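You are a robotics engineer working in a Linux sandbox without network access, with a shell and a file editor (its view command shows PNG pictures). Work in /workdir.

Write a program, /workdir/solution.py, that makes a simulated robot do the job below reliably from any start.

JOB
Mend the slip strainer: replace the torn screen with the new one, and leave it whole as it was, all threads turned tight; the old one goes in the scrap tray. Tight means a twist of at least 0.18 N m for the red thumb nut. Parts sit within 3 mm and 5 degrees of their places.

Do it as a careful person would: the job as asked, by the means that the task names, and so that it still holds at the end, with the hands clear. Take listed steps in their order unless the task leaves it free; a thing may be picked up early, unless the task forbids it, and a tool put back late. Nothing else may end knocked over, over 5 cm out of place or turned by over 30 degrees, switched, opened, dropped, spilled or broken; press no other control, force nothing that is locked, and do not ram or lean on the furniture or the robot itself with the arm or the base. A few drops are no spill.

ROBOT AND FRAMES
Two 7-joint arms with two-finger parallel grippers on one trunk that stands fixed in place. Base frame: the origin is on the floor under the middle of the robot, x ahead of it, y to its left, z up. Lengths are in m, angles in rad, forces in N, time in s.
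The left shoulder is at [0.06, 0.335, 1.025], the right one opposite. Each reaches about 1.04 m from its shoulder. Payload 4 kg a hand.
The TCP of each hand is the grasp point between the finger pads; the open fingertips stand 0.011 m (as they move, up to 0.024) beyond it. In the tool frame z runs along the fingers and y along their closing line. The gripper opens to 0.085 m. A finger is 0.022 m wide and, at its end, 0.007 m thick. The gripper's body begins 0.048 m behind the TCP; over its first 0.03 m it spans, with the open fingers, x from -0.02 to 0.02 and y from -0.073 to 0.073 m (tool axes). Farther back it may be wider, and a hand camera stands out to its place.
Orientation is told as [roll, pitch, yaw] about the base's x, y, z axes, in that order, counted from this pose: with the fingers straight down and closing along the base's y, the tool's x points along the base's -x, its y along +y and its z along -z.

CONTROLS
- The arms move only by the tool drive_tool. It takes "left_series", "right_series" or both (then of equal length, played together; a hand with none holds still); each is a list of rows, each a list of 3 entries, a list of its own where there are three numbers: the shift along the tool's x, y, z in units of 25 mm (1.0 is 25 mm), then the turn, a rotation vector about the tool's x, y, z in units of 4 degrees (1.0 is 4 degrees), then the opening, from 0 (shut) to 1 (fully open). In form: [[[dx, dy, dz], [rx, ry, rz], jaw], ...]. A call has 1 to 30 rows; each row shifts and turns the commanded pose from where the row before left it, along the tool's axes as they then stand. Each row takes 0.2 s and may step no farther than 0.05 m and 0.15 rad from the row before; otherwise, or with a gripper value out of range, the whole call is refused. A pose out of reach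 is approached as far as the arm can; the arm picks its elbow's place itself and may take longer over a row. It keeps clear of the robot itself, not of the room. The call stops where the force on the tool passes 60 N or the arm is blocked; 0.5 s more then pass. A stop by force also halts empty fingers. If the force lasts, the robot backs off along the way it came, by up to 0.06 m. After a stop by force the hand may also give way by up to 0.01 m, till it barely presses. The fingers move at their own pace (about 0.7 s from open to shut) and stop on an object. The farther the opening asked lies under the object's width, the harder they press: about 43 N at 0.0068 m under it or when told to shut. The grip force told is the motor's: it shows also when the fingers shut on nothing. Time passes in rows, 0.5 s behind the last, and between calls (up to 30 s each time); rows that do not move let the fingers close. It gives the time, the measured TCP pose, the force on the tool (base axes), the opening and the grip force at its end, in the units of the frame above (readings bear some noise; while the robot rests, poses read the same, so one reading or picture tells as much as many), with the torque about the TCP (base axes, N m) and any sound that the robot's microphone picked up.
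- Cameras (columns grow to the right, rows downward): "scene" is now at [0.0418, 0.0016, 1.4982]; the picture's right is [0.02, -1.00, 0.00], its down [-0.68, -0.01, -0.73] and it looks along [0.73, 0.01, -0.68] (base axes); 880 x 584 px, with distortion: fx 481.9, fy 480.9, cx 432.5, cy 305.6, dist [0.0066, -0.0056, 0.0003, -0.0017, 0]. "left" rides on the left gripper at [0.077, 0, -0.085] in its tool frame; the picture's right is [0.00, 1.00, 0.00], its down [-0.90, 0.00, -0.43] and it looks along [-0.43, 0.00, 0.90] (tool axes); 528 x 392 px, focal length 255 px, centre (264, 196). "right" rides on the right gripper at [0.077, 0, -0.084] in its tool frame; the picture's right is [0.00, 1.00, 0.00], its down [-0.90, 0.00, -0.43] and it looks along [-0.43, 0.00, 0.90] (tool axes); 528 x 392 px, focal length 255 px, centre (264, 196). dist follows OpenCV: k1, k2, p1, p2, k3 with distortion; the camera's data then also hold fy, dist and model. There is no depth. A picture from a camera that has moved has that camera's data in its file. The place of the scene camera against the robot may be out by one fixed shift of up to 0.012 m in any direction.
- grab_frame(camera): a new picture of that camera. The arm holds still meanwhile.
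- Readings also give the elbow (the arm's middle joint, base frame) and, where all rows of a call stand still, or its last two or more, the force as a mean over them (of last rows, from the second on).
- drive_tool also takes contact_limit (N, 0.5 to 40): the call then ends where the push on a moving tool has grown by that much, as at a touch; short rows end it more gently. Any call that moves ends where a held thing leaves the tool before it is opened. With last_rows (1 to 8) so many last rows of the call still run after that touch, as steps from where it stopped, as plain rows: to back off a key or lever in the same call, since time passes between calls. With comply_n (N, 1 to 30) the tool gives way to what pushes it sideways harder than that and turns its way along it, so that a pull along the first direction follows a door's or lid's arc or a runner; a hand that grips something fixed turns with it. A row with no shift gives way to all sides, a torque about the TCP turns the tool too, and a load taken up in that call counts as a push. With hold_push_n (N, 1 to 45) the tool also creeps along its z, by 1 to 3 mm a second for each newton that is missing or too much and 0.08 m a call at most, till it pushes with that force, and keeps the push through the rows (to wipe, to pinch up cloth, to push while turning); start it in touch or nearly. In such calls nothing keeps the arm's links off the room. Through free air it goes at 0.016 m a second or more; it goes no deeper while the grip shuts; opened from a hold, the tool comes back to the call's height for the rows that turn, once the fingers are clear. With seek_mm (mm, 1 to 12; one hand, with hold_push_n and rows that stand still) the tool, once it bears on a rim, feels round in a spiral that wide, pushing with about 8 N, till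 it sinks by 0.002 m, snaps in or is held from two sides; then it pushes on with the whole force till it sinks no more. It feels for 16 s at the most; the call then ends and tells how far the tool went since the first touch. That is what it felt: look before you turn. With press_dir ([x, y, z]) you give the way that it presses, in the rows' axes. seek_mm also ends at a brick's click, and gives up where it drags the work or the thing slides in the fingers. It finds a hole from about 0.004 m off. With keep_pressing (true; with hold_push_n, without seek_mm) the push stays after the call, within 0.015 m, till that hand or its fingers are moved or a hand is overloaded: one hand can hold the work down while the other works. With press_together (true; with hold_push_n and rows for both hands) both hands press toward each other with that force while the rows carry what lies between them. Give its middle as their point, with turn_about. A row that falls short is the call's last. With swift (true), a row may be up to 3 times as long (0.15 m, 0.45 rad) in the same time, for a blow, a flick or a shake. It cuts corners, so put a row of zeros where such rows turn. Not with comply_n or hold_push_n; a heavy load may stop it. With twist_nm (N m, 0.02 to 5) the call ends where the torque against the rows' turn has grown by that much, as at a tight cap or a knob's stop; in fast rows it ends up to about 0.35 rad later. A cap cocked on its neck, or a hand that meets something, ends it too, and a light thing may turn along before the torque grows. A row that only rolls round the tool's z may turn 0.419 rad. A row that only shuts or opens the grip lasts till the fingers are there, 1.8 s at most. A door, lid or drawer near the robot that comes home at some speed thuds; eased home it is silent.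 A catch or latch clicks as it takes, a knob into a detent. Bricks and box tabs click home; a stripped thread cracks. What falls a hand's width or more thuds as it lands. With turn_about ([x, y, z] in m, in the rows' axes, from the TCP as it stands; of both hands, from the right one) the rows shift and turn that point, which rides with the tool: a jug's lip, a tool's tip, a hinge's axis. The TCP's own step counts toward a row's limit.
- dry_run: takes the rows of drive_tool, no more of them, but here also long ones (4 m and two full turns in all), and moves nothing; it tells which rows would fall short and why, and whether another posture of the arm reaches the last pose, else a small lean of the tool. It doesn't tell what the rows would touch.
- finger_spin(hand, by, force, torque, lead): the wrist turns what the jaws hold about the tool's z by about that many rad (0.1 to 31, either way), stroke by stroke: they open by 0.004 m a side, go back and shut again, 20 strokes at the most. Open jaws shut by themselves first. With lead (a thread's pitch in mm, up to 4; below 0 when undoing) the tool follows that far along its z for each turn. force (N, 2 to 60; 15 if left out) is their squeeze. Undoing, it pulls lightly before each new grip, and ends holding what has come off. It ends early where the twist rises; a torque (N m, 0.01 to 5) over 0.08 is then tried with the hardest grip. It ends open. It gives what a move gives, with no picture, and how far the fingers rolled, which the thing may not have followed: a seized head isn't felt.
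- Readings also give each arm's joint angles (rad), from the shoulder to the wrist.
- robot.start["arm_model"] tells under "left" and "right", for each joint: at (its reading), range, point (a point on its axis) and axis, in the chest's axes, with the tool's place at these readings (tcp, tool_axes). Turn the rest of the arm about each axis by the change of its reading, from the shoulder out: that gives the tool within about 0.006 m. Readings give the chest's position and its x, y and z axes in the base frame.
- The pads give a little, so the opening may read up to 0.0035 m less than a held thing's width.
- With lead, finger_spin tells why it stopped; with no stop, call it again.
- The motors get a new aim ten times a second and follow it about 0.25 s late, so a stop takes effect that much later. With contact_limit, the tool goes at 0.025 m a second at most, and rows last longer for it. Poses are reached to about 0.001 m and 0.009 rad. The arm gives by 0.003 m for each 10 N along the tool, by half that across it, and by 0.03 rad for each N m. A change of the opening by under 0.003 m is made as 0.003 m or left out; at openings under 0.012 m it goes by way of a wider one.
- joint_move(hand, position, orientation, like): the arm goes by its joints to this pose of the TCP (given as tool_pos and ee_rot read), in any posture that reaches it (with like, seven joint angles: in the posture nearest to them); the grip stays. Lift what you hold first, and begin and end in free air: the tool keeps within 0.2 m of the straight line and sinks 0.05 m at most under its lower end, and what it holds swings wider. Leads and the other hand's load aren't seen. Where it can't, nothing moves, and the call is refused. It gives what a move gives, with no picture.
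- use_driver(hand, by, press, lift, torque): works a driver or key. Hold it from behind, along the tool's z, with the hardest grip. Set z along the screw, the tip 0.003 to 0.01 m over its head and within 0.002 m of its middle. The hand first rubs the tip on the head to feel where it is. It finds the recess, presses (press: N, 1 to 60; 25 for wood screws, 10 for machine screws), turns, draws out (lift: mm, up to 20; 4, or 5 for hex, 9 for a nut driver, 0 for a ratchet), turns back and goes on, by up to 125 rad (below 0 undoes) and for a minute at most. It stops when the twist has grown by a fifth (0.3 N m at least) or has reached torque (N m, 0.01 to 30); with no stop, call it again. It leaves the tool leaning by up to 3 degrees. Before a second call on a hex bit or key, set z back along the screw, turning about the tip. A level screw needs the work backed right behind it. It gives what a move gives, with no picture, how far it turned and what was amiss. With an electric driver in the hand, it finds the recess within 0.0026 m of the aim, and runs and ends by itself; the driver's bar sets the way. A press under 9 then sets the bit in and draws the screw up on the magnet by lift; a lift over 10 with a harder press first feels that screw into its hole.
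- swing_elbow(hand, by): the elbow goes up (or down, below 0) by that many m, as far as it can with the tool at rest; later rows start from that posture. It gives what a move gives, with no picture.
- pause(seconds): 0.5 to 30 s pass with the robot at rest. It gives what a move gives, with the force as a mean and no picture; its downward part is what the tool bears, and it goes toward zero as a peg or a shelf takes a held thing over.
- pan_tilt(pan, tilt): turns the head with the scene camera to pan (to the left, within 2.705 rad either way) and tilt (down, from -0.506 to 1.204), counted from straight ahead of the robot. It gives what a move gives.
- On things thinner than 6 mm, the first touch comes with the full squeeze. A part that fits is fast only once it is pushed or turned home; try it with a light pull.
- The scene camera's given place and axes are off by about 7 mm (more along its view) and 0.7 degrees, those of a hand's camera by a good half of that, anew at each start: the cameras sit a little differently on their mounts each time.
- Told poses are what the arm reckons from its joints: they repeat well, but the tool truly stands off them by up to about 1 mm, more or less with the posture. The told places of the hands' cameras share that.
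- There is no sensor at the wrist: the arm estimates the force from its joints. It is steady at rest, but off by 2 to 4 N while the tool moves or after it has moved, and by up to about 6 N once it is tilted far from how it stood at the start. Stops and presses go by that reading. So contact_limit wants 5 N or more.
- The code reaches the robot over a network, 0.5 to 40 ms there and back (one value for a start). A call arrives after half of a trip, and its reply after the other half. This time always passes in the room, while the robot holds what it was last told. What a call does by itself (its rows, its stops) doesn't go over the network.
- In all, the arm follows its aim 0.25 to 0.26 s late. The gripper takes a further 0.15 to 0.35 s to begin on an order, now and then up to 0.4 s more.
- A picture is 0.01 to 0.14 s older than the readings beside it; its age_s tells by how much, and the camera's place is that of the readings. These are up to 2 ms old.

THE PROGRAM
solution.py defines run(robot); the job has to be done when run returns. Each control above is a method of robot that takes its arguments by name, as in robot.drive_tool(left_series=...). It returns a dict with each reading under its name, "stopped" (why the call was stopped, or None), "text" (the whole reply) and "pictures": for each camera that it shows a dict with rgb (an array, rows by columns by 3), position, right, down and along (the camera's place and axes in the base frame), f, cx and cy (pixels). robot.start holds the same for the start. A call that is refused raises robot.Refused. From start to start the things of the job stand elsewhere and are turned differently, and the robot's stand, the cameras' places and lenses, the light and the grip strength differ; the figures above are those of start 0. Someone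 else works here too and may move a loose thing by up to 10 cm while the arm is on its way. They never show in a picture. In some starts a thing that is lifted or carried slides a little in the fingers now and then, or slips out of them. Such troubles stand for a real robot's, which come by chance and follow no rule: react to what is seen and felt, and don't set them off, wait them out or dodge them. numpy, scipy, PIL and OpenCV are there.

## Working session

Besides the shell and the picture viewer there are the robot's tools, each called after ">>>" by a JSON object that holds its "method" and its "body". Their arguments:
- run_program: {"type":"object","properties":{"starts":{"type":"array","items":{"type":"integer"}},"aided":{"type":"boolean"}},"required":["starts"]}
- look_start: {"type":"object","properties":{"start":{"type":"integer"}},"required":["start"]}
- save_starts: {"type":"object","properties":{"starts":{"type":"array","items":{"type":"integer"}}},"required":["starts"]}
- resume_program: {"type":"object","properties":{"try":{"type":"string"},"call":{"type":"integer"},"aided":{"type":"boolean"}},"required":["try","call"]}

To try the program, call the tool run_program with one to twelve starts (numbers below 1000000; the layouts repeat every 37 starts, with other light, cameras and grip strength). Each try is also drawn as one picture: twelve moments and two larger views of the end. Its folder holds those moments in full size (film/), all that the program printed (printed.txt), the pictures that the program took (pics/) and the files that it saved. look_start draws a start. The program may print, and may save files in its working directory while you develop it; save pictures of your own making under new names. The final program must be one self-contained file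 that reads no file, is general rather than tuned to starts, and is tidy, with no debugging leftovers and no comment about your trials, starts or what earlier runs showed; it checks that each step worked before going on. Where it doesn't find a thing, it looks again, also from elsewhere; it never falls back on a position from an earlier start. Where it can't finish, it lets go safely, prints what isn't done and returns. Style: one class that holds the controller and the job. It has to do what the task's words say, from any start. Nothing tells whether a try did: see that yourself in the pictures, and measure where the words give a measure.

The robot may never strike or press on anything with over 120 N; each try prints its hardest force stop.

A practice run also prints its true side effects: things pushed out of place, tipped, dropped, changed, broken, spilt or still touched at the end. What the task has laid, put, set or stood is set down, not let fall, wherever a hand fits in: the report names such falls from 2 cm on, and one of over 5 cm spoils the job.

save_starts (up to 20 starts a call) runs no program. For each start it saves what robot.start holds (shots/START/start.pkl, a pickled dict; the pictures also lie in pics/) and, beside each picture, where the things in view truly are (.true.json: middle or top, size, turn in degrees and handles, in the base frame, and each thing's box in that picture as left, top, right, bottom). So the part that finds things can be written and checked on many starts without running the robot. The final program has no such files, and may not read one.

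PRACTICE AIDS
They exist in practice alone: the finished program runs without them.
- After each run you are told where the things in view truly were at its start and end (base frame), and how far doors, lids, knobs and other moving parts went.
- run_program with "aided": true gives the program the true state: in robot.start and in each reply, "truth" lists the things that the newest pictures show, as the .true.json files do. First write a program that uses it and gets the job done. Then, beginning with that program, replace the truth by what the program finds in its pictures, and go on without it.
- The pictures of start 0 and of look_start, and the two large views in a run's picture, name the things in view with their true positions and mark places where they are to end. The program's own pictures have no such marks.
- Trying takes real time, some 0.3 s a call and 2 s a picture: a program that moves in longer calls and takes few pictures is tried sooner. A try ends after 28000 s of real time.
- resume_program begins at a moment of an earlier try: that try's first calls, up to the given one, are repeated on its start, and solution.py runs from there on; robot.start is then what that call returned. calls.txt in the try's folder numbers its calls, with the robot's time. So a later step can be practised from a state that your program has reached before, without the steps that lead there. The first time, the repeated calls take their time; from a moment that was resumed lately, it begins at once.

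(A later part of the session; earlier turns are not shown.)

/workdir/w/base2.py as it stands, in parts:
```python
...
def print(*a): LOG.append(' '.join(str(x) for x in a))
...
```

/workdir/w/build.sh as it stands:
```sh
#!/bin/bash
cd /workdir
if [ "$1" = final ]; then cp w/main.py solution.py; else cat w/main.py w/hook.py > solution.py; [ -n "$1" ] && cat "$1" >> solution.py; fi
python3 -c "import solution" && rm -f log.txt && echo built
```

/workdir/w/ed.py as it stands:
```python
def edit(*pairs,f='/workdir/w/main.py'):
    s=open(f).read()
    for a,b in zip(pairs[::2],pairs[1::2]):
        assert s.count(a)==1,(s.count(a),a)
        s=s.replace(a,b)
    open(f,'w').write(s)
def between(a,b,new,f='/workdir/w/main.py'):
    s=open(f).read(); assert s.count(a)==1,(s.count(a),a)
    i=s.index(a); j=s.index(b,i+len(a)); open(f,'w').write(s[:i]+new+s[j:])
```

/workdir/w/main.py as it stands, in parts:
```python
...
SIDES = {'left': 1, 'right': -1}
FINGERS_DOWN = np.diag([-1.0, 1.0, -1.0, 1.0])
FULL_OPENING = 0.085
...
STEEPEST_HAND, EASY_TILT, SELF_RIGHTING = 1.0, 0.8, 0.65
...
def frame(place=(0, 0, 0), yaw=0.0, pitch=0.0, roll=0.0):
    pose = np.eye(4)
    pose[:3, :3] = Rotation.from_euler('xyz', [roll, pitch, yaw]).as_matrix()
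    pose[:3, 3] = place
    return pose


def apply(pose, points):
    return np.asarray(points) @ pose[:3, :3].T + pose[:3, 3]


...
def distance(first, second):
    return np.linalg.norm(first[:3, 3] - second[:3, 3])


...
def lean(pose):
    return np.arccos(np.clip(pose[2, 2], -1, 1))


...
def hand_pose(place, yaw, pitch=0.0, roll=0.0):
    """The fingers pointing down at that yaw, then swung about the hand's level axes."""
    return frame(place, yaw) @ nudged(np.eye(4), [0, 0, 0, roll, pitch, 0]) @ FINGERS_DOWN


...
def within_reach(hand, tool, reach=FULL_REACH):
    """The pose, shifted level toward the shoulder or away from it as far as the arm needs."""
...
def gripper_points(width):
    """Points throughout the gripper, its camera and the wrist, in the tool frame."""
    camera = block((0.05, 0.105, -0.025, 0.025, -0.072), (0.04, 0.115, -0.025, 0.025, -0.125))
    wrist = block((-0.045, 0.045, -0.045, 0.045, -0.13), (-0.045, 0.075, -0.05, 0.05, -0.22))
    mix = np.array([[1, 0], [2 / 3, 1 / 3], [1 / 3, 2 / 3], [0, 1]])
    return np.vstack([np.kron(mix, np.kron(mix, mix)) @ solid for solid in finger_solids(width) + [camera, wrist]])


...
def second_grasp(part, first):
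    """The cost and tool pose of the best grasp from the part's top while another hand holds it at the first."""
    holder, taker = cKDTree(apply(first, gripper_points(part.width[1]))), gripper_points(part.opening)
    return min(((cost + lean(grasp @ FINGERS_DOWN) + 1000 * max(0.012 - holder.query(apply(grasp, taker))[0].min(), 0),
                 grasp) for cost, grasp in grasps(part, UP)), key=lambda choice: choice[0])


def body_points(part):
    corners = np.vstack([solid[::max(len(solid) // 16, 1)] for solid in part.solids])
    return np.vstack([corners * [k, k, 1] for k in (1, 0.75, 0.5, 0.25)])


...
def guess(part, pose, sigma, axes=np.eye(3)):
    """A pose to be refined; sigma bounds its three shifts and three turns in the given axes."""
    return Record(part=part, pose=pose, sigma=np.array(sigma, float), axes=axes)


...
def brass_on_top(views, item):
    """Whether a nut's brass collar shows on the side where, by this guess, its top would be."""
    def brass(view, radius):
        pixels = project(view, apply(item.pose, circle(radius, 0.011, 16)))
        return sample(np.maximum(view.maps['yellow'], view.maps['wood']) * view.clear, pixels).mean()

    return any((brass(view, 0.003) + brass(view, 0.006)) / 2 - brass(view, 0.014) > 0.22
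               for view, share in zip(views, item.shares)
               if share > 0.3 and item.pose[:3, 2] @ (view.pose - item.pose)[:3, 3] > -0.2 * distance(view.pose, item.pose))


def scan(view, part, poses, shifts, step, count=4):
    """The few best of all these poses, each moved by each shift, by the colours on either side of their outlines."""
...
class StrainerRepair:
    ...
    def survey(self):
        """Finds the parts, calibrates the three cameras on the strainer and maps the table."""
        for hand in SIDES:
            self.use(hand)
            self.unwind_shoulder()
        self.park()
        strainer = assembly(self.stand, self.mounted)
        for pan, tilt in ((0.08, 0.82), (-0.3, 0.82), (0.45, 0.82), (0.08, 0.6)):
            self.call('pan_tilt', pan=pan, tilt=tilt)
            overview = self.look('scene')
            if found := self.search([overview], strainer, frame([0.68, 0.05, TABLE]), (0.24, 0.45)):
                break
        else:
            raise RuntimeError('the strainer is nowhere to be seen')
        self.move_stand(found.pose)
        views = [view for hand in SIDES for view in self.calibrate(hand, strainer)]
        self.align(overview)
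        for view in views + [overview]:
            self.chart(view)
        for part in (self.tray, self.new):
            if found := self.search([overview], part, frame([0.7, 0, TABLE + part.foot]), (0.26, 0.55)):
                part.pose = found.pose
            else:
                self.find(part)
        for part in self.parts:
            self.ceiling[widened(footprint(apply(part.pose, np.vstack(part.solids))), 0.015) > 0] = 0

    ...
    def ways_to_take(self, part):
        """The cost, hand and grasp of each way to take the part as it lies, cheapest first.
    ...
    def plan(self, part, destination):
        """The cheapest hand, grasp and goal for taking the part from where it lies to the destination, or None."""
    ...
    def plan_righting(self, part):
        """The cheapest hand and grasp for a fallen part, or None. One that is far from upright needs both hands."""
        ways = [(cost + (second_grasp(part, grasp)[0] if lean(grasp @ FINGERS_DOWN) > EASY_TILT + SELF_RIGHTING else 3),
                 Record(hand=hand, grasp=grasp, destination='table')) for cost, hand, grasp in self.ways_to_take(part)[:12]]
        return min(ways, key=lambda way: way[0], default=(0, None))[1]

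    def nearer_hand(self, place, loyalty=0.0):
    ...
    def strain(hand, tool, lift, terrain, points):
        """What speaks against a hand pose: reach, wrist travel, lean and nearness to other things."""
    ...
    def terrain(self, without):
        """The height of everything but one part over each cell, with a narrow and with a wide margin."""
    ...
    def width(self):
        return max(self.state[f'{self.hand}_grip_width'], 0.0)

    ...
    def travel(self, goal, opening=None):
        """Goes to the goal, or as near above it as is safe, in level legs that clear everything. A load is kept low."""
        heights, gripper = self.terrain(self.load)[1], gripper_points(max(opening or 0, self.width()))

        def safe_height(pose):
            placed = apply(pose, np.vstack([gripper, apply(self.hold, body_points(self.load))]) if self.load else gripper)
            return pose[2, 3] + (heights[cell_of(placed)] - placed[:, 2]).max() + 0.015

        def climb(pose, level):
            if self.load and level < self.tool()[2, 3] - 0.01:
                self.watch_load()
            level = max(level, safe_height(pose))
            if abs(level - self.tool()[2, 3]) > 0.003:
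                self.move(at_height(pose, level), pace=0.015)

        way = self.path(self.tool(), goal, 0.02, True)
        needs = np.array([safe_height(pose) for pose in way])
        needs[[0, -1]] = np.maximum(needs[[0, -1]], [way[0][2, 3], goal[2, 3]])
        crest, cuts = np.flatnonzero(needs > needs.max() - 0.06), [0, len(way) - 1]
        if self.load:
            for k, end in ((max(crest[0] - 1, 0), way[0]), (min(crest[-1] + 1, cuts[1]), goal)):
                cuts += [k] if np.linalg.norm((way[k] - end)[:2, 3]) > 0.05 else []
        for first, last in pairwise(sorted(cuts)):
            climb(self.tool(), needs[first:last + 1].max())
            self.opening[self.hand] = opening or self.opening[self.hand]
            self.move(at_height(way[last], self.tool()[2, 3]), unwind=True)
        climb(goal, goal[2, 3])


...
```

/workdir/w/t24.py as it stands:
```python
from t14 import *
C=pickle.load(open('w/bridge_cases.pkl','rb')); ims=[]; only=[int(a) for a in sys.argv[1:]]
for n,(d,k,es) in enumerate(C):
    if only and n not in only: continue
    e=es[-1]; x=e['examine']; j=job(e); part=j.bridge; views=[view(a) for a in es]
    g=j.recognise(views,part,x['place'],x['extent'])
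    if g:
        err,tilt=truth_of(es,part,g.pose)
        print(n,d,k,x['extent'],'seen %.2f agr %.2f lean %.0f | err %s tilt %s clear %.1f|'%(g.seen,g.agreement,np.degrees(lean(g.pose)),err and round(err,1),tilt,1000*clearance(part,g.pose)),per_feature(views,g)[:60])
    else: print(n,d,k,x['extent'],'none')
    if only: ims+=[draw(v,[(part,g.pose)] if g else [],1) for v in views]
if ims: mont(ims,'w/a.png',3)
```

```bash
cd /workdir; echo $PYTHONPATH; timeout 550 python3 w/t24.py
```

```text
0 015_start1004 44 0.17 seen 0.73 agr 0.97 lean 28 | err 1.1 tilt 29 clear -0.0| 0.80 0.88 0.39 - - - - 0.79 0.72 0.94 0.84
1 015_start1004 47 0.03 seen 0.73 agr 0.96 lean 29 | err 1.3 tilt 29 clear 0.5| 0.81 0.84 0.41 - - - - 0.91 0.75 0.84 0.79
2 015_start1007 64 0.17 seen 0.70 agr 0.99 lean 118 | err 2.5 tilt 117 clear 2.8| - 0.55 0.36 0.61 0.75 - 0.85 - - - -
3 015_start1007 67 0.03 seen 0.77 agr 0.98 lean 117 | err 1.1 tilt 117 clear 0.5| - 0.75 0.42 0.51 0.87 - 0.89 - - - -
4 015_start1007 73 0.17 seen 0.78 agr 0.99 lean 118 | err 2.1 tilt 117 clear 2.1| - 0.76 0.42 0.55 0.88 - 0.91 - - - -
5 015_start1007 76 0.03 seen 0.77 agr 0.98 lean 117 | err 1.2 tilt 117 clear 0.7| - 0.74 0.45 0.53 0.88 - 0.88 - - - -
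6 020_start1002 35 0.17 seen 0.47 agr 0.96 lean 82 | err 0.6 tilt 82 clear 22.5| - 0.60 0.49 0.30 0.49 - 0.44 - - - -
7 020_start1002 38 0.03 seen 0.77 agr 0.98 lean 83 | err 1.3 tilt 82 clear 71.4| - 0.85 0.32 0.55 0.83 0.79 0.96 - 0.66 - 0.53
8 020_start1027 36 0.17 seen 0.58 agr 0.96 lean 83 | err 0.9 tilt 83 clear 37.3| - 0.38 0.34 0.46 0.67 - 0.69 - - - -
9 020_start1027 39 0.03 seen 0.70 agr 0.97 lean 82 | err 1.1 tilt 83 clear 37.5| - 0.72 0.26 0.35 0.83 0.78 0.87 - 0.48 - 0.79
10 020_start1027 48 0.17 seen 0.71 agr 0.97 lean 82 | err 0.9 tilt 83 clear 36.9| - 0.64 0.23 0.45 0.84 0.84 0.87 - 0.56 - 0.63
11 020_start1027 51 0.17 seen 0.61 agr 0.97 lean 83 | err 0.6 tilt 83 clear 36.4| - 0.44 0.29 0.44 0.69 0.79 0.67 - 0.64 - 0.70
12 020_start1029 37 0.17 seen 0.77 agr 0.98 lean 110 | err 0.3 tilt 110 clear -6.6| - 0.58 0.53 0.57 0.87 - 0.88 - - - -
13 020_start1029 40 0.17 seen 0.76 agr 0.99 lean 110 | err 1.1 tilt 110 clear -7.5| - 0.51 0.34 0.57 0.85 - 0.92 - - - -
14 020_start1029 43 0.17 seen 0.64 agr 0.98 lean 110 | err 0.8 tilt 110 clear -6.6| - 0.44 0.39 0.48 0.74 - 0.76 - - - -
15 020_start1029 46 0.17 seen 0.68 agr 0.98 lean 110 | err 2.3 tilt 110 clear -5.8| - 0.66 0.32 0.25 0.78 0.86 0.60 - 0.89 - 0.81
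16 020_start1029 52 0.03 seen 0.74 agr 0.98 lean 110 | err 1.0 tilt 110 clear -6.6| - 0.66 0.46 0.49 0.83 0.74 0.88 - 1.00 - 0.69
17 020_start1032 96 0.17 seen 0.69 agr 0.98 lean 117 | err 0.8 tilt 117 clear -1.6| - 0.55 0.42 0.51 0.79 - 0.82 - - - -
18 020_start1032 99 0.03 seen 0.74 agr 0.98 lean 117 | err 0.8 tilt 117 clear -1.5| - 0.57 0.43 0.62 0.85 - 0.83 - - - -
```

```bash
cd /workdir; awk 'length>120{print NR": "length": "$0}' w/main.py; python3 -m pyflakes w/main.py 2>&1 | head; python3 --version
```

```text
579: 124:                if share > 0.3 and item.pose[:3, 2] @ (view.pose - item.pose)[:3, 3] > -0.2 * distance(view.pose, item.pose))
1097: 122:             ways += [(cost + self.strain(hand, tool, part.lift, terrain, points) + 0.5 * (hand != self.hand), hand, grasp)
1116: 124:                  Record(hand=hand, grasp=grasp, destination='table')) for cost, hand, grasp in self.ways_to_take(part)[:12]]
1205: 123:         pieces = [guess(part, whole.pose @ (np.eye(4) if part is self.stand else part.seat), [0.002, 0.002, 0, 0, 0, 0.02])
1229: 122:         poses = [pose for view in views for pose in scan(view, part, [around @ frame(yaw=k) for k in yaws], shifts, step)]
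1386: 122:         return [(step[:3, 3] / 0.025).tolist(), (Rotation.from_matrix(step[:3, :3]).as_rotvec(degrees=True) / 4).tolist(),
1400: 122:         joints, place, angles = (list(self.state[f'{self.hand}_{key}']) for key in ('joint angles', 'tool_pos', 'ee_rot'))
1431: 121:             pose = within_reach(hand, hand_pose(start[:3, 3] + (goal - start)[:3, 3] * k, *(first + (last - first) * k)))
1470: 121:         """Goes to a pose in free air that is tilted very differently; the last joint is centred while the hand tilts."""
1489: 122:             placed = apply(pose, np.vstack([gripper, apply(self.hold, body_points(self.load))]) if self.load else gripper)
python3.13: No module named pyflakes
Python 3.13.15
```

```bash
cd /workdir/w; python3 - <<'EOF'
from ed import *
edit("""    return any((brass(view, 0.003) + brass(view, 0.006)) / 2 - brass(view, 0.014) > 0.22
               for view, share in zip(views, item.shares)
               if share > 0.3 and item.pose[:3, 2] @ (view.pose - item.pose)[:3, 3] > -0.2 * distance(view.pose, item.pose))
""","""    def shows_top(view):
        return item.pose[:3, 2] @ (view.pose - item.pose)[:3, 3] > -0.2 * distance(view.pose, item.pose)

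    return any((brass(view, 0.003) + brass(view, 0.006)) / 2 - brass(view, 0.014) > 0.22
               for view, share in zip(views, item.shares) if share > 0.3 and shows_top(view))
""",
"""            ways += [(cost + self.strain(hand, tool, part.lift, terrain, points) + 0.5 * (hand != self.hand), hand, grasp)
                     for hand in SIDES]
""","""            for hand in SIDES:
                effort = self.strain(hand, tool, part.lift, terrain, points) + 0.5 * (hand != self.hand)
                ways.append((cost + effort, hand, grasp))
""",
"""        ways = [(cost + (second_grasp(part, grasp)[0] if lean(grasp @ FINGERS_DOWN) > EASY_TILT + SELF_RIGHTING else 3),
                 Record(hand=hand, grasp=grasp, destination='table')) for cost, hand, grasp in self.ways_to_take(part)[:12]]
        return min(ways, key=lambda way: way[0], default=(0, None))[1]
""","""        plans = []
        for cost, hand, grasp in self.ways_to_take(part)[:12]:
            both = lean(grasp @ FINGERS_DOWN) > EASY_TILT + SELF_RIGHTING
            cost += second_grasp(part, grasp)[0] if both else 3
            plans.append(Record(cost=cost, hand=hand, grasp=grasp, destination='table'))
        return min(plans, key=lambda plan: plan.cost, default=None)
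""",
"""        pieces = [guess(part, whole.pose @ (np.eye(4) if part is self.stand else part.seat), [0.002, 0.002, 0, 0, 0, 0.02])
                  for part in (self.stand, self.torn, self.bridge)]
""","""        pieces = [guess(part, whole.pose @ (np.eye(4) if part is self.stand else part.seat),
                        [0.002, 0.002, 0, 0, 0, 0.02]) for part in (self.stand, self.torn, self.bridge)]
""",
"""        poses = [pose for view in views for pose in scan(view, part, [around @ frame(yaw=k) for k in yaws], shifts, step)]
""","""        turned = [around @ frame(yaw=yaw) for yaw in yaws]
        poses = [pose for view in views for pose in scan(view, part, turned, shifts, step)]
""",
"""        return [(step[:3, 3] / 0.025).tolist(), (Rotation.from_matrix(step[:3, :3]).as_rotvec(degrees=True) / 4).tolist(),
                min(self.opening[self.hand] / FULL_OPENING, 1.0)]
""","""        shift, degrees = step[:3, 3], Rotation.from_matrix(step[:3, :3]).as_rotvec(degrees=True)
        return [(shift / 0.025).tolist(), (degrees / 4).tolist(), min(self.opening[self.hand] / FULL_OPENING, 1.0)]
""",
"""        joints, place, angles = (list(self.state[f'{self.hand}_{key}']) for key in ('joint angles', 'tool_pos', 'ee_rot'))
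""","""        joints, place, angles = (list(self.state[f'{self.hand}_{key}'])
                                 for key in ('joint angles', 'tool_pos', 'ee_rot'))
""",
"""            pose = within_reach(hand, hand_pose(start[:3, 3] + (goal - start)[:3, 3] * k, *(first + (last - first) * k)))
""","""            place, angles = start[:3, 3] + (goal - start)[:3, 3] * k, first + (last - first) * k
            pose = within_reach(hand, hand_pose(place, *angles))
""",
'''"""Goes to a pose in free air that is tilted very differently; the last joint is centred while the hand tilts."""''',
'''"""Goes to a very differently tilted pose in free air; the last joint is centred while the hand tilts."""''',
"""        heights, gripper = self.terrain(self.load)[1], gripper_points(max(opening or 0, self.width()))

        def safe_height(pose):
            placed = apply(pose, np.vstack([gripper, apply(self.hold, body_points(self.load))]) if self.load else gripper)
""","""        heights, gripper = self.terrain(self.load)[1], gripper_points(max(opening or 0, self.width()))

        def safe_height(pose):
            load = [apply(self.hold, body_points(self.load))] if self.load else []
            placed = apply(pose, np.vstack([gripper] + load))
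""")
EOF
cd /workdir; awk 'length>120{print NR": "length": "$0}' w/main.py; cp w/main.py w/main_v6.py; w/build.sh final
```

```text
built
```

>>> {"method": "run_program", "body": {"starts": [2000,2001,2002,2003,2004,2005,2006,2007,2008,2009,2010,2011]}}

```text
start 2000: the program ran to its end; ended at 1438 s after 428 calls; force stops 0; side effects: none; picture: runs/023_start2000/film.png
truly, at the start (base frame, m): strainer stand middle [0.649, 0.096, 0.811], turned -99.0 degrees; new screen middle [0.808, 0.193, 0.76], turned -176.0 degrees; brush bridge middle [0.649, 0.096, 0.853], turned -99.0 degrees; red thumb nut middle [0.662, 0.18, 0.876], turned -99.0 degrees; red thumb nut middle [0.636, 0.012, 0.876], turned -99.0 degrees; torn screen middle [0.649, 0.096, 0.827], turned -99.0 degrees; mend scrap top [0.7, -0.178, 0.744], turned -90.0 degrees; scrap tray middle [0.7, -0.178, 0.754], turned -90.0 degrees; square rod middle [0.655, 0.374, 0.781], turned -90.0 degrees
truly, at the end (base frame, m): strainer stand middle [0.649, 0.096, 0.811], turned -99.0 degrees; new screen middle [0.649, 0.097, 0.827], turned 157.0 degrees; brush bridge middle [0.65, 0.096, 0.853], turned -99.0 degrees; red thumb nut middle [0.662, 0.18, 0.876], turned -136.0 degrees; red thumb nut middle [0.636, 0.012, 0.876], turned -31.0 degrees; torn screen middle [0.708, -0.174, 0.764], turned -105.0 degrees; mend scrap top [0.7, -0.178, 0.744], turned -90.0 degrees; square rod middle [0.655, 0.446, 0.781], turned -90.0 degrees; square rod middle [0.655, 0.41, 0.781], turned -90.0 degrees
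The strainer is mended and the torn screen lies in the scrap tray.

start 2001: the program ran to its end; ended at 1482 s after 438 calls; force stops 0; side effects: none; picture: runs/023_start2001/film.png
truly, at the start (base frame, m): strainer stand middle [0.685, -0.055, 0.811], turned -82.0 degrees; new screen middle [0.75, 0.18, 0.76], turned 20.0 degrees; brush bridge middle [0.685, -0.055, 0.853], turned -82.0 degrees; red thumb nut middle [0.673, 0.029, 0.876], turned -82.0 degrees; red thumb nut middle [0.698, -0.139, 0.876], turned -82.0 degrees; torn screen middle [0.685, -0.055, 0.827], turned -82.0 degrees; mend scrap top [0.65, -0.278, 0.744], turned -90.0 degrees; square rod middle [0.605, 0.274, 0.781], turned -90.0 degrees; square rod middle [0.605, 0.31, 0.781], turned -90.0 degrees; square rod middle [0.605, 0.346, 0.781], turned -90.0 degrees; rod block middle [0.605, 0.31, 0.752], turned -90.0 degrees; upturned bud vase middle [0.745, 0.31, 0.799], turned -90.0 degrees
truly, at the end (base frame, m): strainer stand middle [0.685, -0.055, 0.811], turned -81.0 degrees; new screen middle [0.685, -0.056, 0.827], turned 10.0 degrees; brush bridge middle [0.685, -0.054, 0.853], turned -82.0 degrees; red thumb nut middle [0.672, 0.029, 0.876], turned 113.0 degrees; red thumb nut middle [0.697, -0.139, 0.876], turned -60.0 degrees; torn screen middle [0.649, -0.277, 0.764], turned -76.0 degrees; mend scrap top [0.65, -0.278, 0.744], turned -90.0 degrees; square rod middle [0.605, 0.346, 0.781], turned -90.0 degrees
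The strainer is mended and the torn screen lies in the scrap tray.

start 2002: the program ran to its end; ended at 1500 s after 444 calls; force stops 0; side effects: none; picture: runs/023_start2002/film.png
truly, at the start (base frame, m): strainer stand middle [0.603, 0.025, 0.811], turned -75.0 degrees; new screen middle [0.718, 0.238, 0.76], turned 12.0 degrees; brush bridge middle [0.603, 0.025, 0.853], turned -75.0 degrees; red thumb nut middle [0.581, 0.107, 0.876], turned -75.0 degrees; red thumb nut middle [0.624, -0.058, 0.876], turned -75.0 degrees; torn screen middle [0.603, 0.025, 0.827], turned -75.0 degrees; mend scrap top [0.65, -0.228, 0.744], turned -90.0 degrees; square rod middle [0.605, 0.324, 0.781], turned -90.0 degrees; square rod middle [0.605, 0.36, 0.781], turned -90.0 degrees; scrap tray middle [0.65, -0.228, 0.754], turned -90.0 degrees; square rod middle [0.605, 0.396, 0.781], turned -90.0 degrees; rod block middle [0.605, 0.36, 0.752], turned -90.0 degrees; upturned bud vase middle [0.745, 0.36, 0.799], turned -90.0 degrees; bisque collar middle [0.745, 0.36, 0.755], turned -90.0 degrees
truly, at the end (base frame, m): strainer stand middle [0.602, 0.025, 0.811], turned -75.0 degrees; new screen middle [0.602, 0.024, 0.827], turned 11.0 degrees; brush bridge middle [0.602, 0.025, 0.853], turned -75.0 degrees; red thumb nut middle [0.58, 0.107, 0.876], turned 78.0 degrees; red thumb nut middle [0.624, -0.058, 0.876], turned -57.0 degrees; torn screen middle [0.651, -0.226, 0.764], turned -75.0 degrees; mend scrap top [0.65, -0.228, 0.744], turned -90.0 degrees; square rod middle [0.605, 0.396, 0.781], turned -90.0 degrees; square rod middle [0.605, 0.36, 0.781], turned -90.0 degrees; rod block middle [0.605, 0.36, 0.752], turned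 -90.0 degrees
The strainer is mended and the torn screen lies in the scrap tray.

start 2003: the program ran to its end; ended at 1514 s after 445 calls; force stops 0; side effects: none; picture: runs/023_start2003/film.png
truly, at the start (base frame, m): strainer stand middle [0.633, 0.022, 0.811], turned -90.0 degrees; new screen middle [0.824, 0.179, 0.76], turned 33.0 degrees; brush bridge middle [0.633, 0.022, 0.853], turned -90.0 degrees; red thumb nut middle [0.634, 0.107, 0.876], turned -90.0 degrees; red thumb nut middle [0.633, -0.063, 0.876], turned -90.0 degrees; torn screen middle [0.633, 0.022, 0.827], turned -90.0 degrees; mend scrap top [0.724, -0.221, 0.744], turned 134.0 degrees; square rod middle [0.655, 0.274, 0.781], turned -90.0 degrees; square rod middle [0.655, 0.31, 0.781], turned -90.0 degrees; square rod middle [0.655, 0.346, 0.781], turned -90.0 degrees; rod block middle [0.655, 0.31, 0.752], turned -90.0 degrees; upturned bud vase middle [0.795, 0.31, 0.799], turned -90.0 degrees
truly, at the end (base frame, m): strainer stand middle [0.633, 0.022, 0.811], turned -90.0 degrees; new screen middle [0.633, 0.021, 0.827], turned 28.0 degrees; brush bridge middle [0.633, 0.022, 0.853], turned -90.0 degrees; red thumb nut middle [0.633, 0.107, 0.876], turned -115.0 degrees; red thumb nut middle [0.633, -0.063, 0.876], turned 40.0 degrees; torn screen middle [0.725, -0.221, 0.764], turned -92.0 degrees; mend scrap top [0.724, -0.221, 0.744], turned 134.0 degrees
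The strainer is mended and the torn screen lies in the scrap tray.

start 2004: the program ran to its end; ended at 1451 s after 427 calls; force stops 0; side effects: none; picture: runs/023_start2004/film.png
truly, at the start (base frame, m): strainer stand middle [0.606, 0.038, 0.811], turned -92.0 degrees; new screen middle [0.768, 0.074, 0.76], turned -177.0 degrees; brush bridge middle [0.606, 0.038, 0.853], turned -92.0 degrees; red thumb nut middle [0.608, 0.123, 0.876], turned -92.0 degrees; red thumb nut middle [0.603, -0.047, 0.876], turned -92.0 degrees; torn screen middle [0.606, 0.038, 0.827], turned -92.0 degrees; mend scrap top [0.65, -0.278, 0.744], turned -90.0 degrees; square rod middle [0.605, 0.274, 0.781], turned -90.0 degrees; square rod middle [0.605, 0.31, 0.781], turned -90.0 degrees; square rod middle [0.605, 0.346, 0.781], turned -90.0 degrees; rod block middle [0.605, 0.31, 0.752], turned -90.0 degrees; scrap tray middle [0.65, -0.278, 0.754], turned -90.0 degrees; upturned bud vase middle [0.745, 0.31, 0.799], turned -90.0 degrees
truly, at the end (base frame, m): strainer stand middle [0.605, 0.038, 0.811], turned -92.0 degrees; new screen middle [0.606, 0.039, 0.827], turned 177.0 degrees; brush bridge middle [0.605, 0.038, 0.853], turned -92.0 degrees; red thumb nut middle [0.608, 0.123, 0.876], turned -130.0 degrees; red thumb nut middle [0.602, -0.047, 0.876], turned -29.0 degrees; torn screen middle [0.65, -0.277, 0.764], turned -91.0 degrees; mend scrap top [0.65, -0.278, 0.744], turned -90.0 degrees; square rod middle [0.605, 0.346, 0.781], turned -90.0 degrees
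The strainer is mended and the torn screen lies in the scrap tray.

start 2005: the program ran to its end; ended at 1495 s after 439 calls; force stops 0; side effects: none; picture: runs/023_start2005/film.png
truly, at the start (base frame, m): strainer stand middle [0.631, 0.041, 0.811], turned -80.0 degrees; new screen middle [0.66, 0.247, 0.76], turned 19.0 degrees; brush bridge middle [0.631, 0.041, 0.853], turned -80.0 degrees; red thumb nut middle [0.616, 0.124, 0.876], turned -80.0 degrees; red thumb nut middle [0.646, -0.043, 0.876], turned -80.0 degrees; torn screen middle [0.631, 0.041, 0.827], turned -80.0 degrees; mend scrap top [0.65, -0.178, 0.744], turned -90.0 degrees; square rod middle [0.605, 0.374, 0.781], turned -90.0 degrees; square rod middle [0.605, 0.41, 0.781], turned -90.0 degrees; square rod middle [0.605, 0.446, 0.781], turned -90.0 degrees; rod block middle [0.605, 0.41, 0.752], turned -90.0 degrees; upturned bud vase middle [0.745, 0.41, 0.799], turned -90.0 degrees; scrap tray middle [0.65, -0.178, 0.754], turned -90.0 degrees; bisque collar middle [0.745, 0.41, 0.755], turned -90.0 degrees
truly, at the end (base frame, m): strainer stand middle [0.631, 0.041, 0.811], turned -80.0 degrees; new screen middle [0.63, 0.04, 0.827], turned -31.0 degrees; brush bridge middle [0.631, 0.041, 0.853], turned -80.0 degrees; red thumb nut middle [0.615, 0.124, 0.876], turned -9.0 degrees; red thumb nut middle [0.646, -0.043, 0.876], turned -70.0 degrees; torn screen middle [0.65, -0.178, 0.764], turned -121.0 degrees; mend scrap top [0.65, -0.178, 0.744], turned -90.0 degrees; square rod middle [0.605, 0.446, 0.781], turned -90.0 degrees; square rod middle [0.605, 0.41, 0.781], turned -90.0 degrees; square rod middle [0.605, 0.374, 0.781], turned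 -90.0 degrees; rod block middle [0.605, 0.41, 0.752], turned -90.0 degrees
The strainer is mended and the torn screen lies in the scrap tray.

start 2006: the program ran to its end; ended at 1596 s after 488 calls; force stops 0; side effects: none; picture: runs/023_start2006/film.png
truly, at the start (base frame, m): strainer stand middle [0.663, 0.027, 0.811], turned -106.0 degrees; new screen middle [0.795, 0.235, 0.76], turned -170.0 degrees; brush bridge middle [0.663, 0.027, 0.853], turned -106.0 degrees; red thumb nut middle [0.686, 0.109, 0.876], turned -106.0 degrees; red thumb nut middle [0.639, -0.054, 0.876], turned -106.0 degrees; torn screen middle [0.663, 0.027, 0.827], turned -106.0 degrees; mend scrap top [0.65, -0.228, 0.744], turned -90.0 degrees; square rod middle [0.605, 0.324, 0.781], turned -90.0 degrees; square rod middle [0.605, 0.36, 0.781], turned -90.0 degrees; square rod middle [0.605, 0.396, 0.781], turned -90.0 degrees; rod block middle [0.605, 0.36, 0.752], turned -90.0 degrees
truly, at the end (base frame, m): strainer stand middle [0.663, 0.027, 0.811], turned -106.0 degrees; new screen middle [0.664, 0.027, 0.827], turned -172.0 degrees; brush bridge middle [0.663, 0.028, 0.853], turned -106.0 degrees; red thumb nut middle [0.686, 0.109, 0.876], turned -19.0 degrees; red thumb nut middle [0.639, -0.055, 0.876], turned -69.0 degrees; torn screen middle [0.651, -0.227, 0.764], turned -134.0 degrees; mend scrap top [0.65, -0.228, 0.744], turned -90.0 degrees; square rod middle [0.605, 0.396, 0.781], turned -90.0 degrees; square rod middle [0.605, 0.36, 0.781], turned -90.0 degrees; rod block middle [0.605, 0.36, 0.752], turned -90.0 degrees
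Trying again: the left hand does not reach its goal.
Trying again: the brush bridge slipped out of the fingers.
The strainer is mended and the torn screen lies in the scrap tray.

start 2007: the program ran to its end; ended at 1448 s after 426 calls; force stops 0; side effects: none; picture: runs/023_start2007/film.png
truly, at the start (base frame, m): strainer stand middle [0.621, 0.127, 0.811], turned -87.0 degrees; new screen middle [0.794, 0.234, 0.76], turned 6.0 degrees; brush bridge middle [0.621, 0.127, 0.853], turned -87.0 degrees; red thumb nut middle [0.616, 0.212, 0.876], turned -87.0 degrees; red thumb nut middle [0.626, 0.042, 0.876], turned -87.0 degrees; torn screen middle [0.621, 0.127, 0.827], turned -87.0 degrees; mend scrap top [0.7, -0.178, 0.744], turned -90.0 degrees; scrap tray middle [0.7, -0.178, 0.754], turned -90.0 degrees; square rod middle [0.655, 0.374, 0.781], turned -90.0 degrees
truly, at the end (base frame, m): strainer stand middle [0.621, 0.127, 0.811], turned -86.0 degrees; new screen middle [0.622, 0.126, 0.827], turned 9.0 degrees; brush bridge middle [0.622, 0.126, 0.853], turned -86.0 degrees; red thumb nut middle [0.616, 0.212, 0.876], turned 178.0 degrees; red thumb nut middle [0.627, 0.042, 0.876], turned -42.0 degrees; torn screen middle [0.7, -0.179, 0.764], turned -91.0 degrees; mend scrap top [0.7, -0.178, 0.744], turned -90.0 degrees; square rod middle [0.655, 0.446, 0.781], turned -90.0 degrees; square rod middle [0.655, 0.41, 0.781], turned -90.0 degrees
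The strainer is mended and the torn screen lies in the scrap tray.

start 2008: the program ran to its end; ended at 1487 s after 443 calls; force stops 0; side effects: none; picture: runs/023_start2008/film.png
truly, at the start (base frame, m): strainer stand middle [0.588, 0.079, 0.811], turned -77.0 degrees; new screen middle [0.756, 0.213, 0.76], turned 90.0 degrees; brush bridge middle [0.588, 0.079, 0.853], turned -77.0 degrees; red thumb nut middle [0.569, 0.162, 0.876], turned -77.0 degrees; red thumb nut middle [0.607, -0.003, 0.876], turned -77.0 degrees; torn screen middle [0.588, 0.079, 0.827], turned -77.0 degrees; mend scrap top [0.65, -0.228, 0.744], turned -90.0 degrees; square rod middle [0.605, 0.324, 0.781], turned -90.0 degrees; square rod middle [0.605, 0.36, 0.781], turned -90.0 degrees; square rod middle [0.605, 0.396, 0.781], turned -90.0 degrees; rod block middle [0.605, 0.36, 0.752], turned -90.0 degrees; upturned bud vase middle [0.745, 0.36, 0.799], turned -90.0 degrees; bisque collar middle [0.745, 0.36, 0.755], turned -90.0 degrees; scrap tray middle [0.65, -0.228, 0.754], turned -90.0 degrees
truly, at the end (base frame, m): strainer stand middle [0.588, 0.079, 0.811], turned -77.0 degrees; new screen middle [0.587, 0.078, 0.827], turned 83.0 degrees; brush bridge middle [0.588, 0.079, 0.853], turned -77.0 degrees; red thumb nut middle [0.569, 0.162, 0.876], turned -146.0 degrees; red thumb nut middle [0.607, -0.004, 0.876], turned -50.0 degrees; torn screen middle [0.657, -0.231, 0.764], turned -75.0 degrees; mend scrap top [0.65, -0.228, 0.744], turned -90.0 degrees; square rod middle [0.605, 0.396, 0.781], turned -90.0 degrees; square rod middle [0.605, 0.36, 0.781], turned -90.0 degrees; rod block middle [0.605, 0.36, 0.752], turned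 -90.0 degrees
The strainer is mended and the torn screen lies in the scrap tray.

start 2009: the program ran to its end; ended at 1443 s after 429 calls; force stops 0; side effects: none; picture: runs/023_start2009/film.png
truly, at the start (base frame, m): strainer stand middle [0.639, 0.091, 0.811], turned -100.0 degrees; new screen middle [0.827, 0.124, 0.76], turned 99.0 degrees; brush bridge middle [0.639, 0.091, 0.853], turned -100.0 degrees; red thumb nut middle [0.653, 0.175, 0.876], turned -100.0 degrees; red thumb nut middle [0.625, 0.007, 0.876], turned -100.0 degrees; torn screen middle [0.639, 0.091, 0.827], turned -100.0 degrees; mend scrap top [0.7, -0.178, 0.744], turned -90.0 degrees; scrap tray middle [0.7, -0.178, 0.754], turned -90.0 degrees; square rod middle [0.655, 0.374, 0.781], turned -90.0 degrees; square rod middle [0.655, 0.41, 0.781], turned -90.0 degrees
truly, at the end (base frame, m): strainer stand middle [0.638, 0.091, 0.811], turned -100.0 degrees; new screen middle [0.639, 0.092, 0.827], turned 85.0 degrees; brush bridge middle [0.639, 0.091, 0.853], turned -100.0 degrees; red thumb nut middle [0.652, 0.175, 0.876], turned -172.0 degrees; red thumb nut middle [0.624, 0.008, 0.876], turned -92.0 degrees; torn screen middle [0.7, -0.178, 0.764], turned -106.0 degrees; mend scrap top [0.7, -0.178, 0.744], turned -90.0 degrees; square rod middle [0.655, 0.446, 0.781], turned -90.0 degrees; square rod middle [0.655, 0.41, 0.781], turned -90.0 degrees
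The strainer is mended and the torn screen lies in the scrap tray.

start 2010: the program ran to its end; ended at 1477 s after 438 calls; force stops 0; side effects: none; picture: runs/023_start2010/film.png
truly, at the start (base frame, m): strainer stand middle [0.652, 0.015, 0.811], turned -76.0 degrees; new screen middle [0.827, 0.037, 0.76], turned -12.0 degrees; brush bridge middle [0.652, 0.015, 0.853], turned -76.0 degrees; red thumb nut middle [0.632, 0.097, 0.876], turned -76.0 degrees; red thumb nut middle [0.672, -0.068, 0.876], turned -76.0 degrees; torn screen middle [0.652, 0.015, 0.827], turned -76.0 degrees; mend scrap top [0.7, -0.228, 0.744], turned -90.0 degrees; square rod middle [0.655, 0.324, 0.781], turned -90.0 degrees; square rod middle [0.655, 0.36, 0.781], turned -90.0 degrees
truly, at the end (base frame, m): strainer stand middle [0.651, 0.015, 0.811], turned -76.0 degrees; new screen middle [0.651, 0.014, 0.827], turned -16.0 degrees; brush bridge middle [0.652, 0.016, 0.853], turned -76.0 degrees; red thumb nut middle [0.631, 0.097, 0.876], turned -134.0 degrees; red thumb nut middle [0.672, -0.068, 0.876], turned -40.0 degrees; torn screen middle [0.701, -0.226, 0.764], turned -77.0 degrees; mend scrap top [0.7, -0.228, 0.744], turned -90.0 degrees; square rod middle [0.655, 0.396, 0.781], turned -90.0 degrees
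The strainer is mended and the torn screen lies in the scrap tray.

start 2011: the program ran to its end; ended at 1454 s after 439 calls; force stops 0; side effects: none; picture: runs/023_start2011/film.png
truly, at the start (base frame, m): strainer stand middle [0.628, 0.108, 0.811], turned -89.0 degrees; new screen middle [0.796, 0.06, 0.76], turned -178.0 degrees; brush bridge middle [0.628, 0.108, 0.853], turned -89.0 degrees; red thumb nut middle [0.626, 0.193, 0.876], turned -89.0 degrees; red thumb nut middle [0.629, 0.023, 0.876], turned -89.0 degrees; torn screen middle [0.628, 0.108, 0.827], turned -89.0 degrees; mend scrap top [0.622, -0.18, 0.744], turned -46.0 degrees; scrap tray middle [0.622, -0.18, 0.754], turned -46.0 degrees; square rod middle [0.605, 0.274, 0.781], turned -90.0 degrees; square rod middle [0.605, 0.31, 0.781], turned -90.0 degrees; square rod middle [0.605, 0.346, 0.781], turned -90.0 degrees; rod block middle [0.605, 0.31, 0.752], turned -90.0 degrees
truly, at the end (base frame, m): strainer stand middle [0.627, 0.108, 0.811], turned -89.0 degrees; new screen middle [0.627, 0.109, 0.827], turned 177.0 degrees; brush bridge middle [0.628, 0.108, 0.853], turned -89.0 degrees; red thumb nut middle [0.625, 0.193, 0.876], turned -36.0 degrees; red thumb nut middle [0.629, 0.023, 0.876], turned -76.0 degrees; torn screen middle [0.622, -0.179, 0.764], turned -106.0 degrees; mend scrap top [0.622, -0.18, 0.744], turned -46.0 degrees; square rod middle [0.605, 0.346, 0.781], turned -90.0 degrees
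The strainer is mended and the torn screen lies in the scrap tray.
```

View /workdir/runs/023_start2006/film.png

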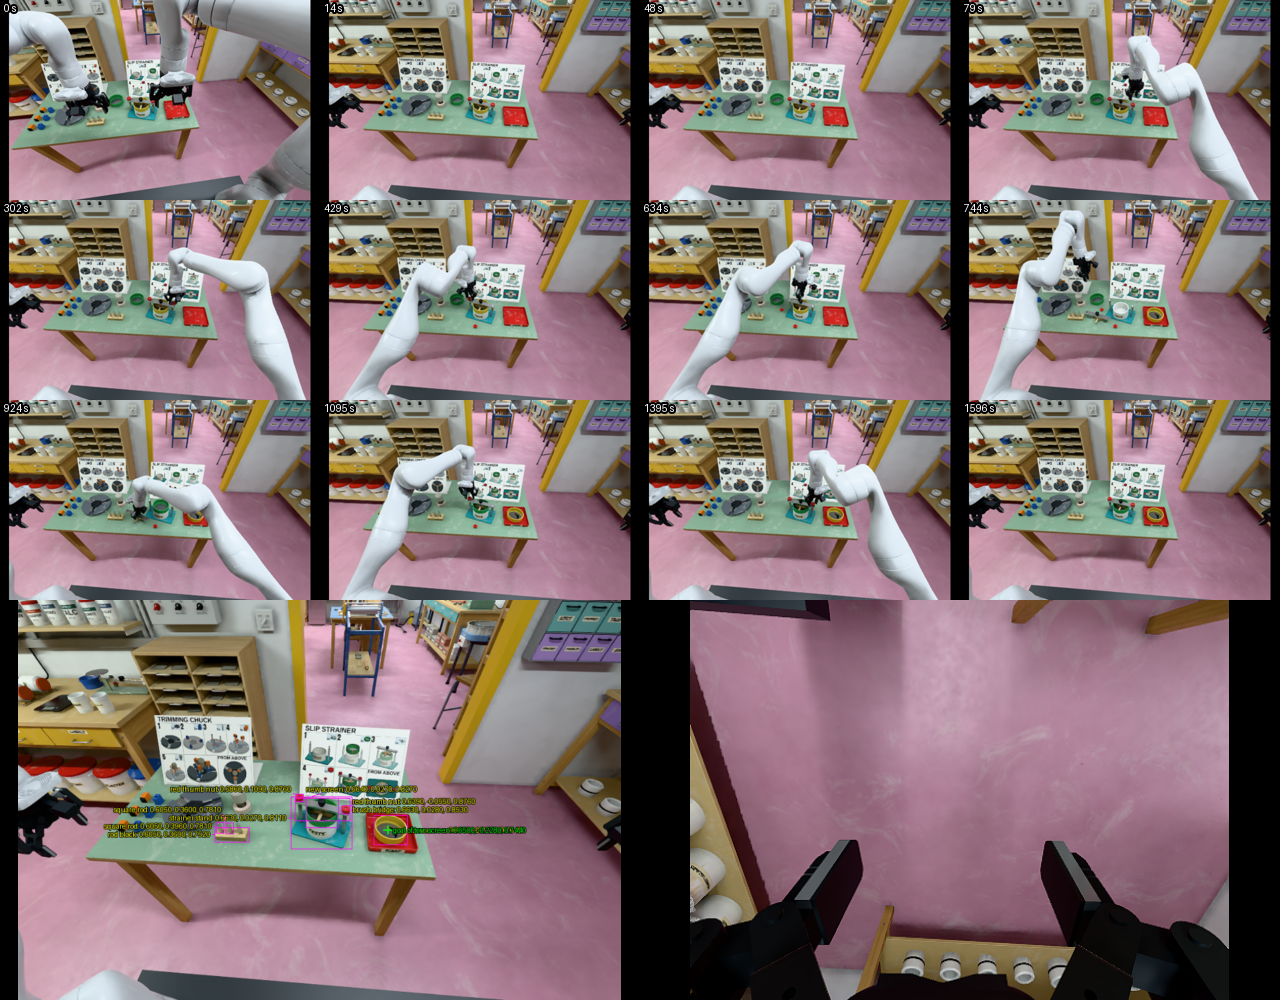

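```bash
cd /workdir; ls runs/023_start2006; ls runs/023_start2006/pics | wc -l; head -c 1500 runs/023_start2006/calls.txt; wc runs/023_start2006/calls.txt; cat runs/023_start2006/printed.txt
```

```text
calls.txt
film
film.png
pics
printed.txt
solution.py
250
1 4.2 s drive_tool
2 5.7 s drive_tool
3 10.6 s drive_tool
4 12.9 s drive_tool
5 14.0 s pan_tilt
6 14.1 s grab_frame
7 18.7 s drive_tool
8 24.8 s drive_tool
9 24.8 s grab_frame
10 28.8 s drive_tool
11 28.8 s grab_frame
12 31.4 s drive_tool
13 31.4 s grab_frame
14 34.4 s drive_tool
15 34.4 s grab_frame
16 42.1 s drive_tool
17 48.2 s drive_tool
18 54.6 s drive_tool
19 54.6 s grab_frame
20 58.6 s drive_tool
21 58.6 s grab_frame
22 61.2 s drive_tool
23 61.2 s grab_frame
24 64.2 s drive_tool
25 64.2 s grab_frame
26 79.1 s drive_tool
27 80.6 s drive_tool
28 80.6 s grab_frame
29 81.9 s drive_tool
30 83.0 s drive_tool
31 84.9 s drive_tool
32 86.0 s drive_tool
33 87.1 s drive_tool
34 87.1 s grab_frame
35 88.4 s drive_tool
36 89.5 s drive_tool
37 166.4 s finger_spin
38 171.3 s drive_tool
39 171.4 s grab_frame
40 172.6 s drive_tool
41 173.7 s drive_tool
42 251.5 s finger_spin
43 256.6 s drive_tool
44 256.6 s grab_frame
45 257.8 s drive_tool
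46 258.9 s drive_tool
47 260.0 s drive_tool
48 301.8 s finger_spin
49 303.3 s drive_tool
50 305.0 s drive_tool
51 305.0 s grab_frame
52 307.8 s drive_tool
53 307.8 s grab_frame
54 310.6 s drive_tool
55 310.6 s grab_frame
56 311.9 s drive_tool
57 313.0 s drive_tool
58 314.1 s drive_tool
59 315.3 s drive_tool
60 315.3 s grab_frame
61 316.5 s drive_tool
62 319.5 s drive_tool
63 319.5 s grab_frame
64 321.6 s drive_tool
65 323.1 s drive_tool
66 323.1 s grab_frame
67 327.7 s drive_tool
68 334.2 s drive_tool
69 340.0 s drive_tool
70 342.5 s drive_tool
71 342  488  1952 11247 runs/023_start2006/calls.txt
Trying again: the left hand does not reach its goal.
Trying again: the brush bridge slipped out of the fingers.
The strainer is mended and the torn screen lies in the scrap tray.
```

```bash
cd /workdir; ls runs/023_start2006/film; ls runs/023_start2006/pics | tail -12; python3 - <<'EOF'
import cv2,glob
f=sorted(glob.glob('runs/023_start2006/film/*'))
im=cv2.imread([x for x in f if x.endswith(('png','jpg'))][-1]); print(im.shape)
s=cv2.imread(sorted(glob.glob('runs/023_start2006/pics/*scene.png'))[0]); print(s.shape)
c=s[165:385,405:625]
cv2.imwrite('w/a.png',cv2.resize(c,None,fx=4.5,fy=4.5,interpolation=cv2.INTER_CUBIC))
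EOF
```

```text
00_0s.png
01_14s.png
02_48s.png
03_79s.png
04_302s.png
05_429s.png
06_634s.png
07_744s.png
08_924s.png
09_1095s.png
10_1395s.png
11_1596s.png
506_right.json
506_right.png
509_right.json
509_right.png
512_right.json
512_right.png
515_right.json
515_right.png
520_left.json
520_left.png
522_left.json
522_left.png
(400, 640, 3)
(584, 880, 3)
```

View /workdir/w/a.png

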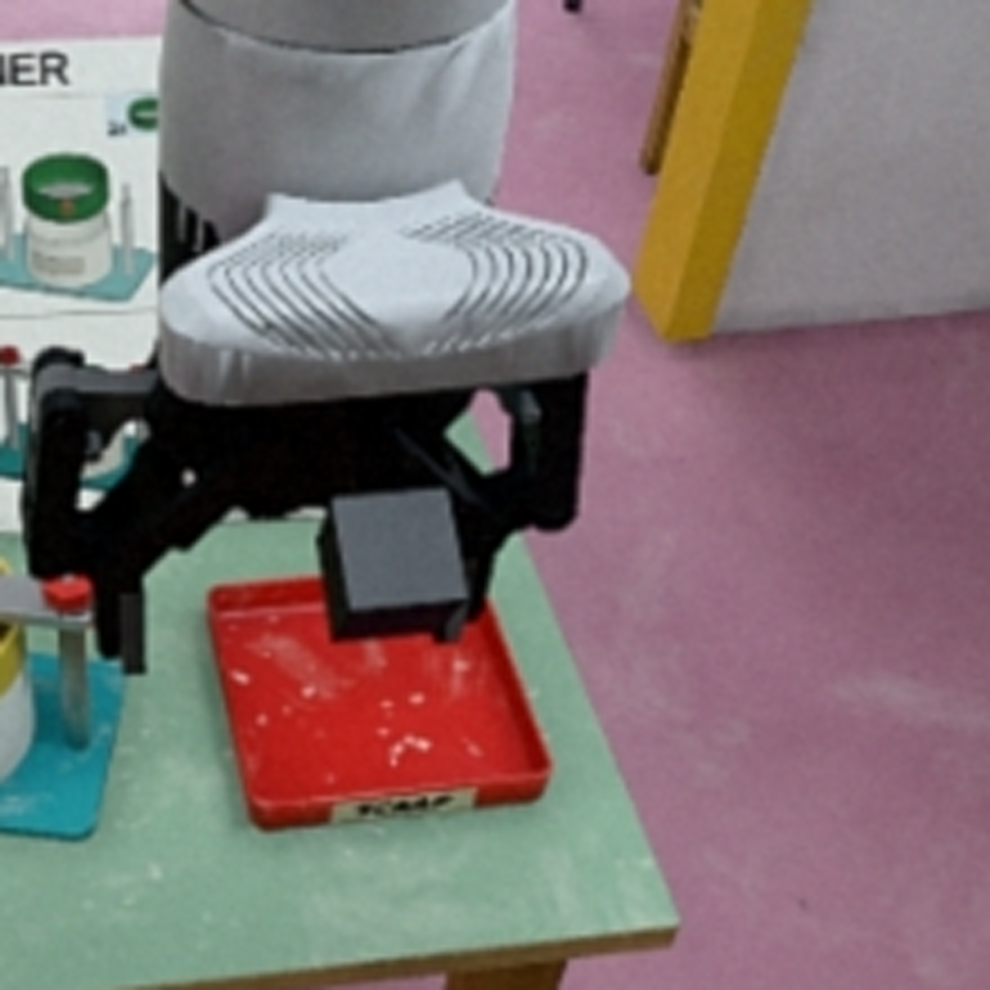

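```bash
cd /workdir; ls runs/023_start2006/pics/*scene.png; python3 - <<'EOF'
import cv2,glob
s=cv2.imread(sorted(glob.glob('runs/023_start2006/pics/*scene.png'))[1]); print(s.shape)
c=s[165:375,405:625]
cv2.imwrite('w/a.png',cv2.resize(c,None,fx=4.5,fy=4.5,interpolation=cv2.INTER_CUBIC))
EOF
```

```text
runs/023_start2006/pics/000_scene.png
runs/023_start2006/pics/008_scene.png
(584, 880, 3)
```

View /workdir/w/a.png

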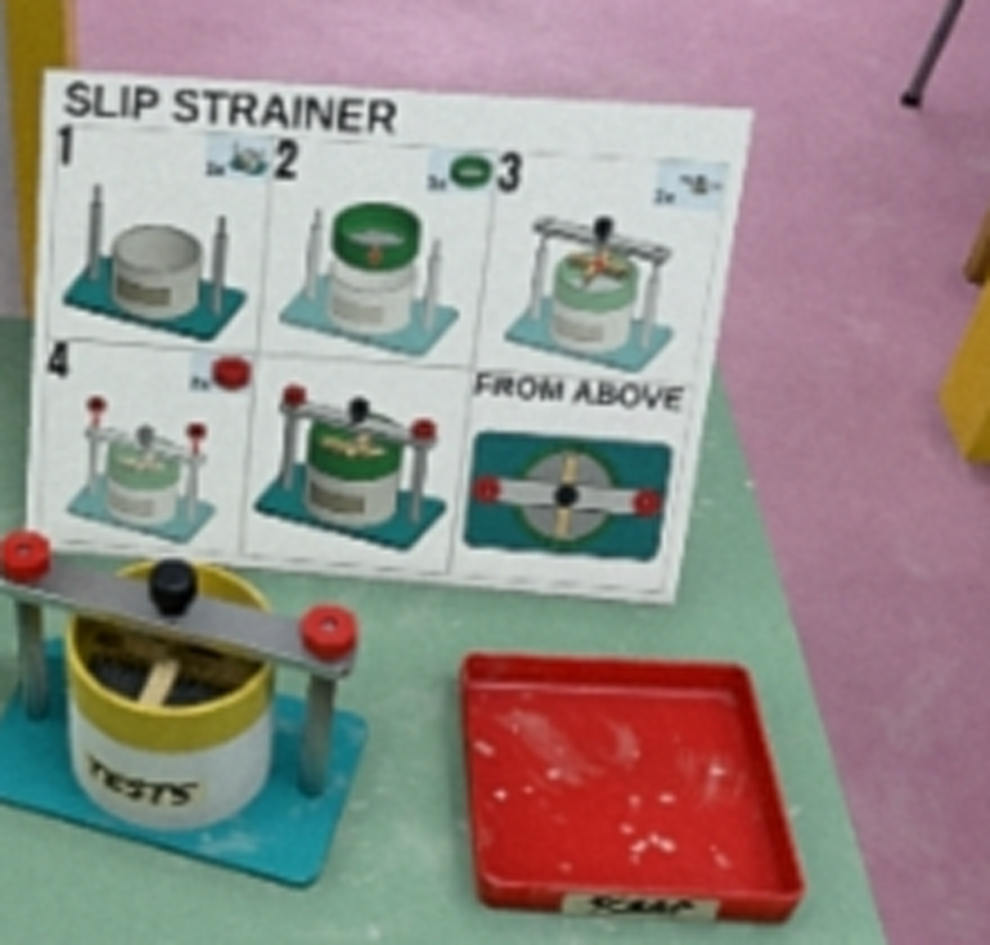

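```bash
cd /workdir; w/build.sh
```

```text
built
```

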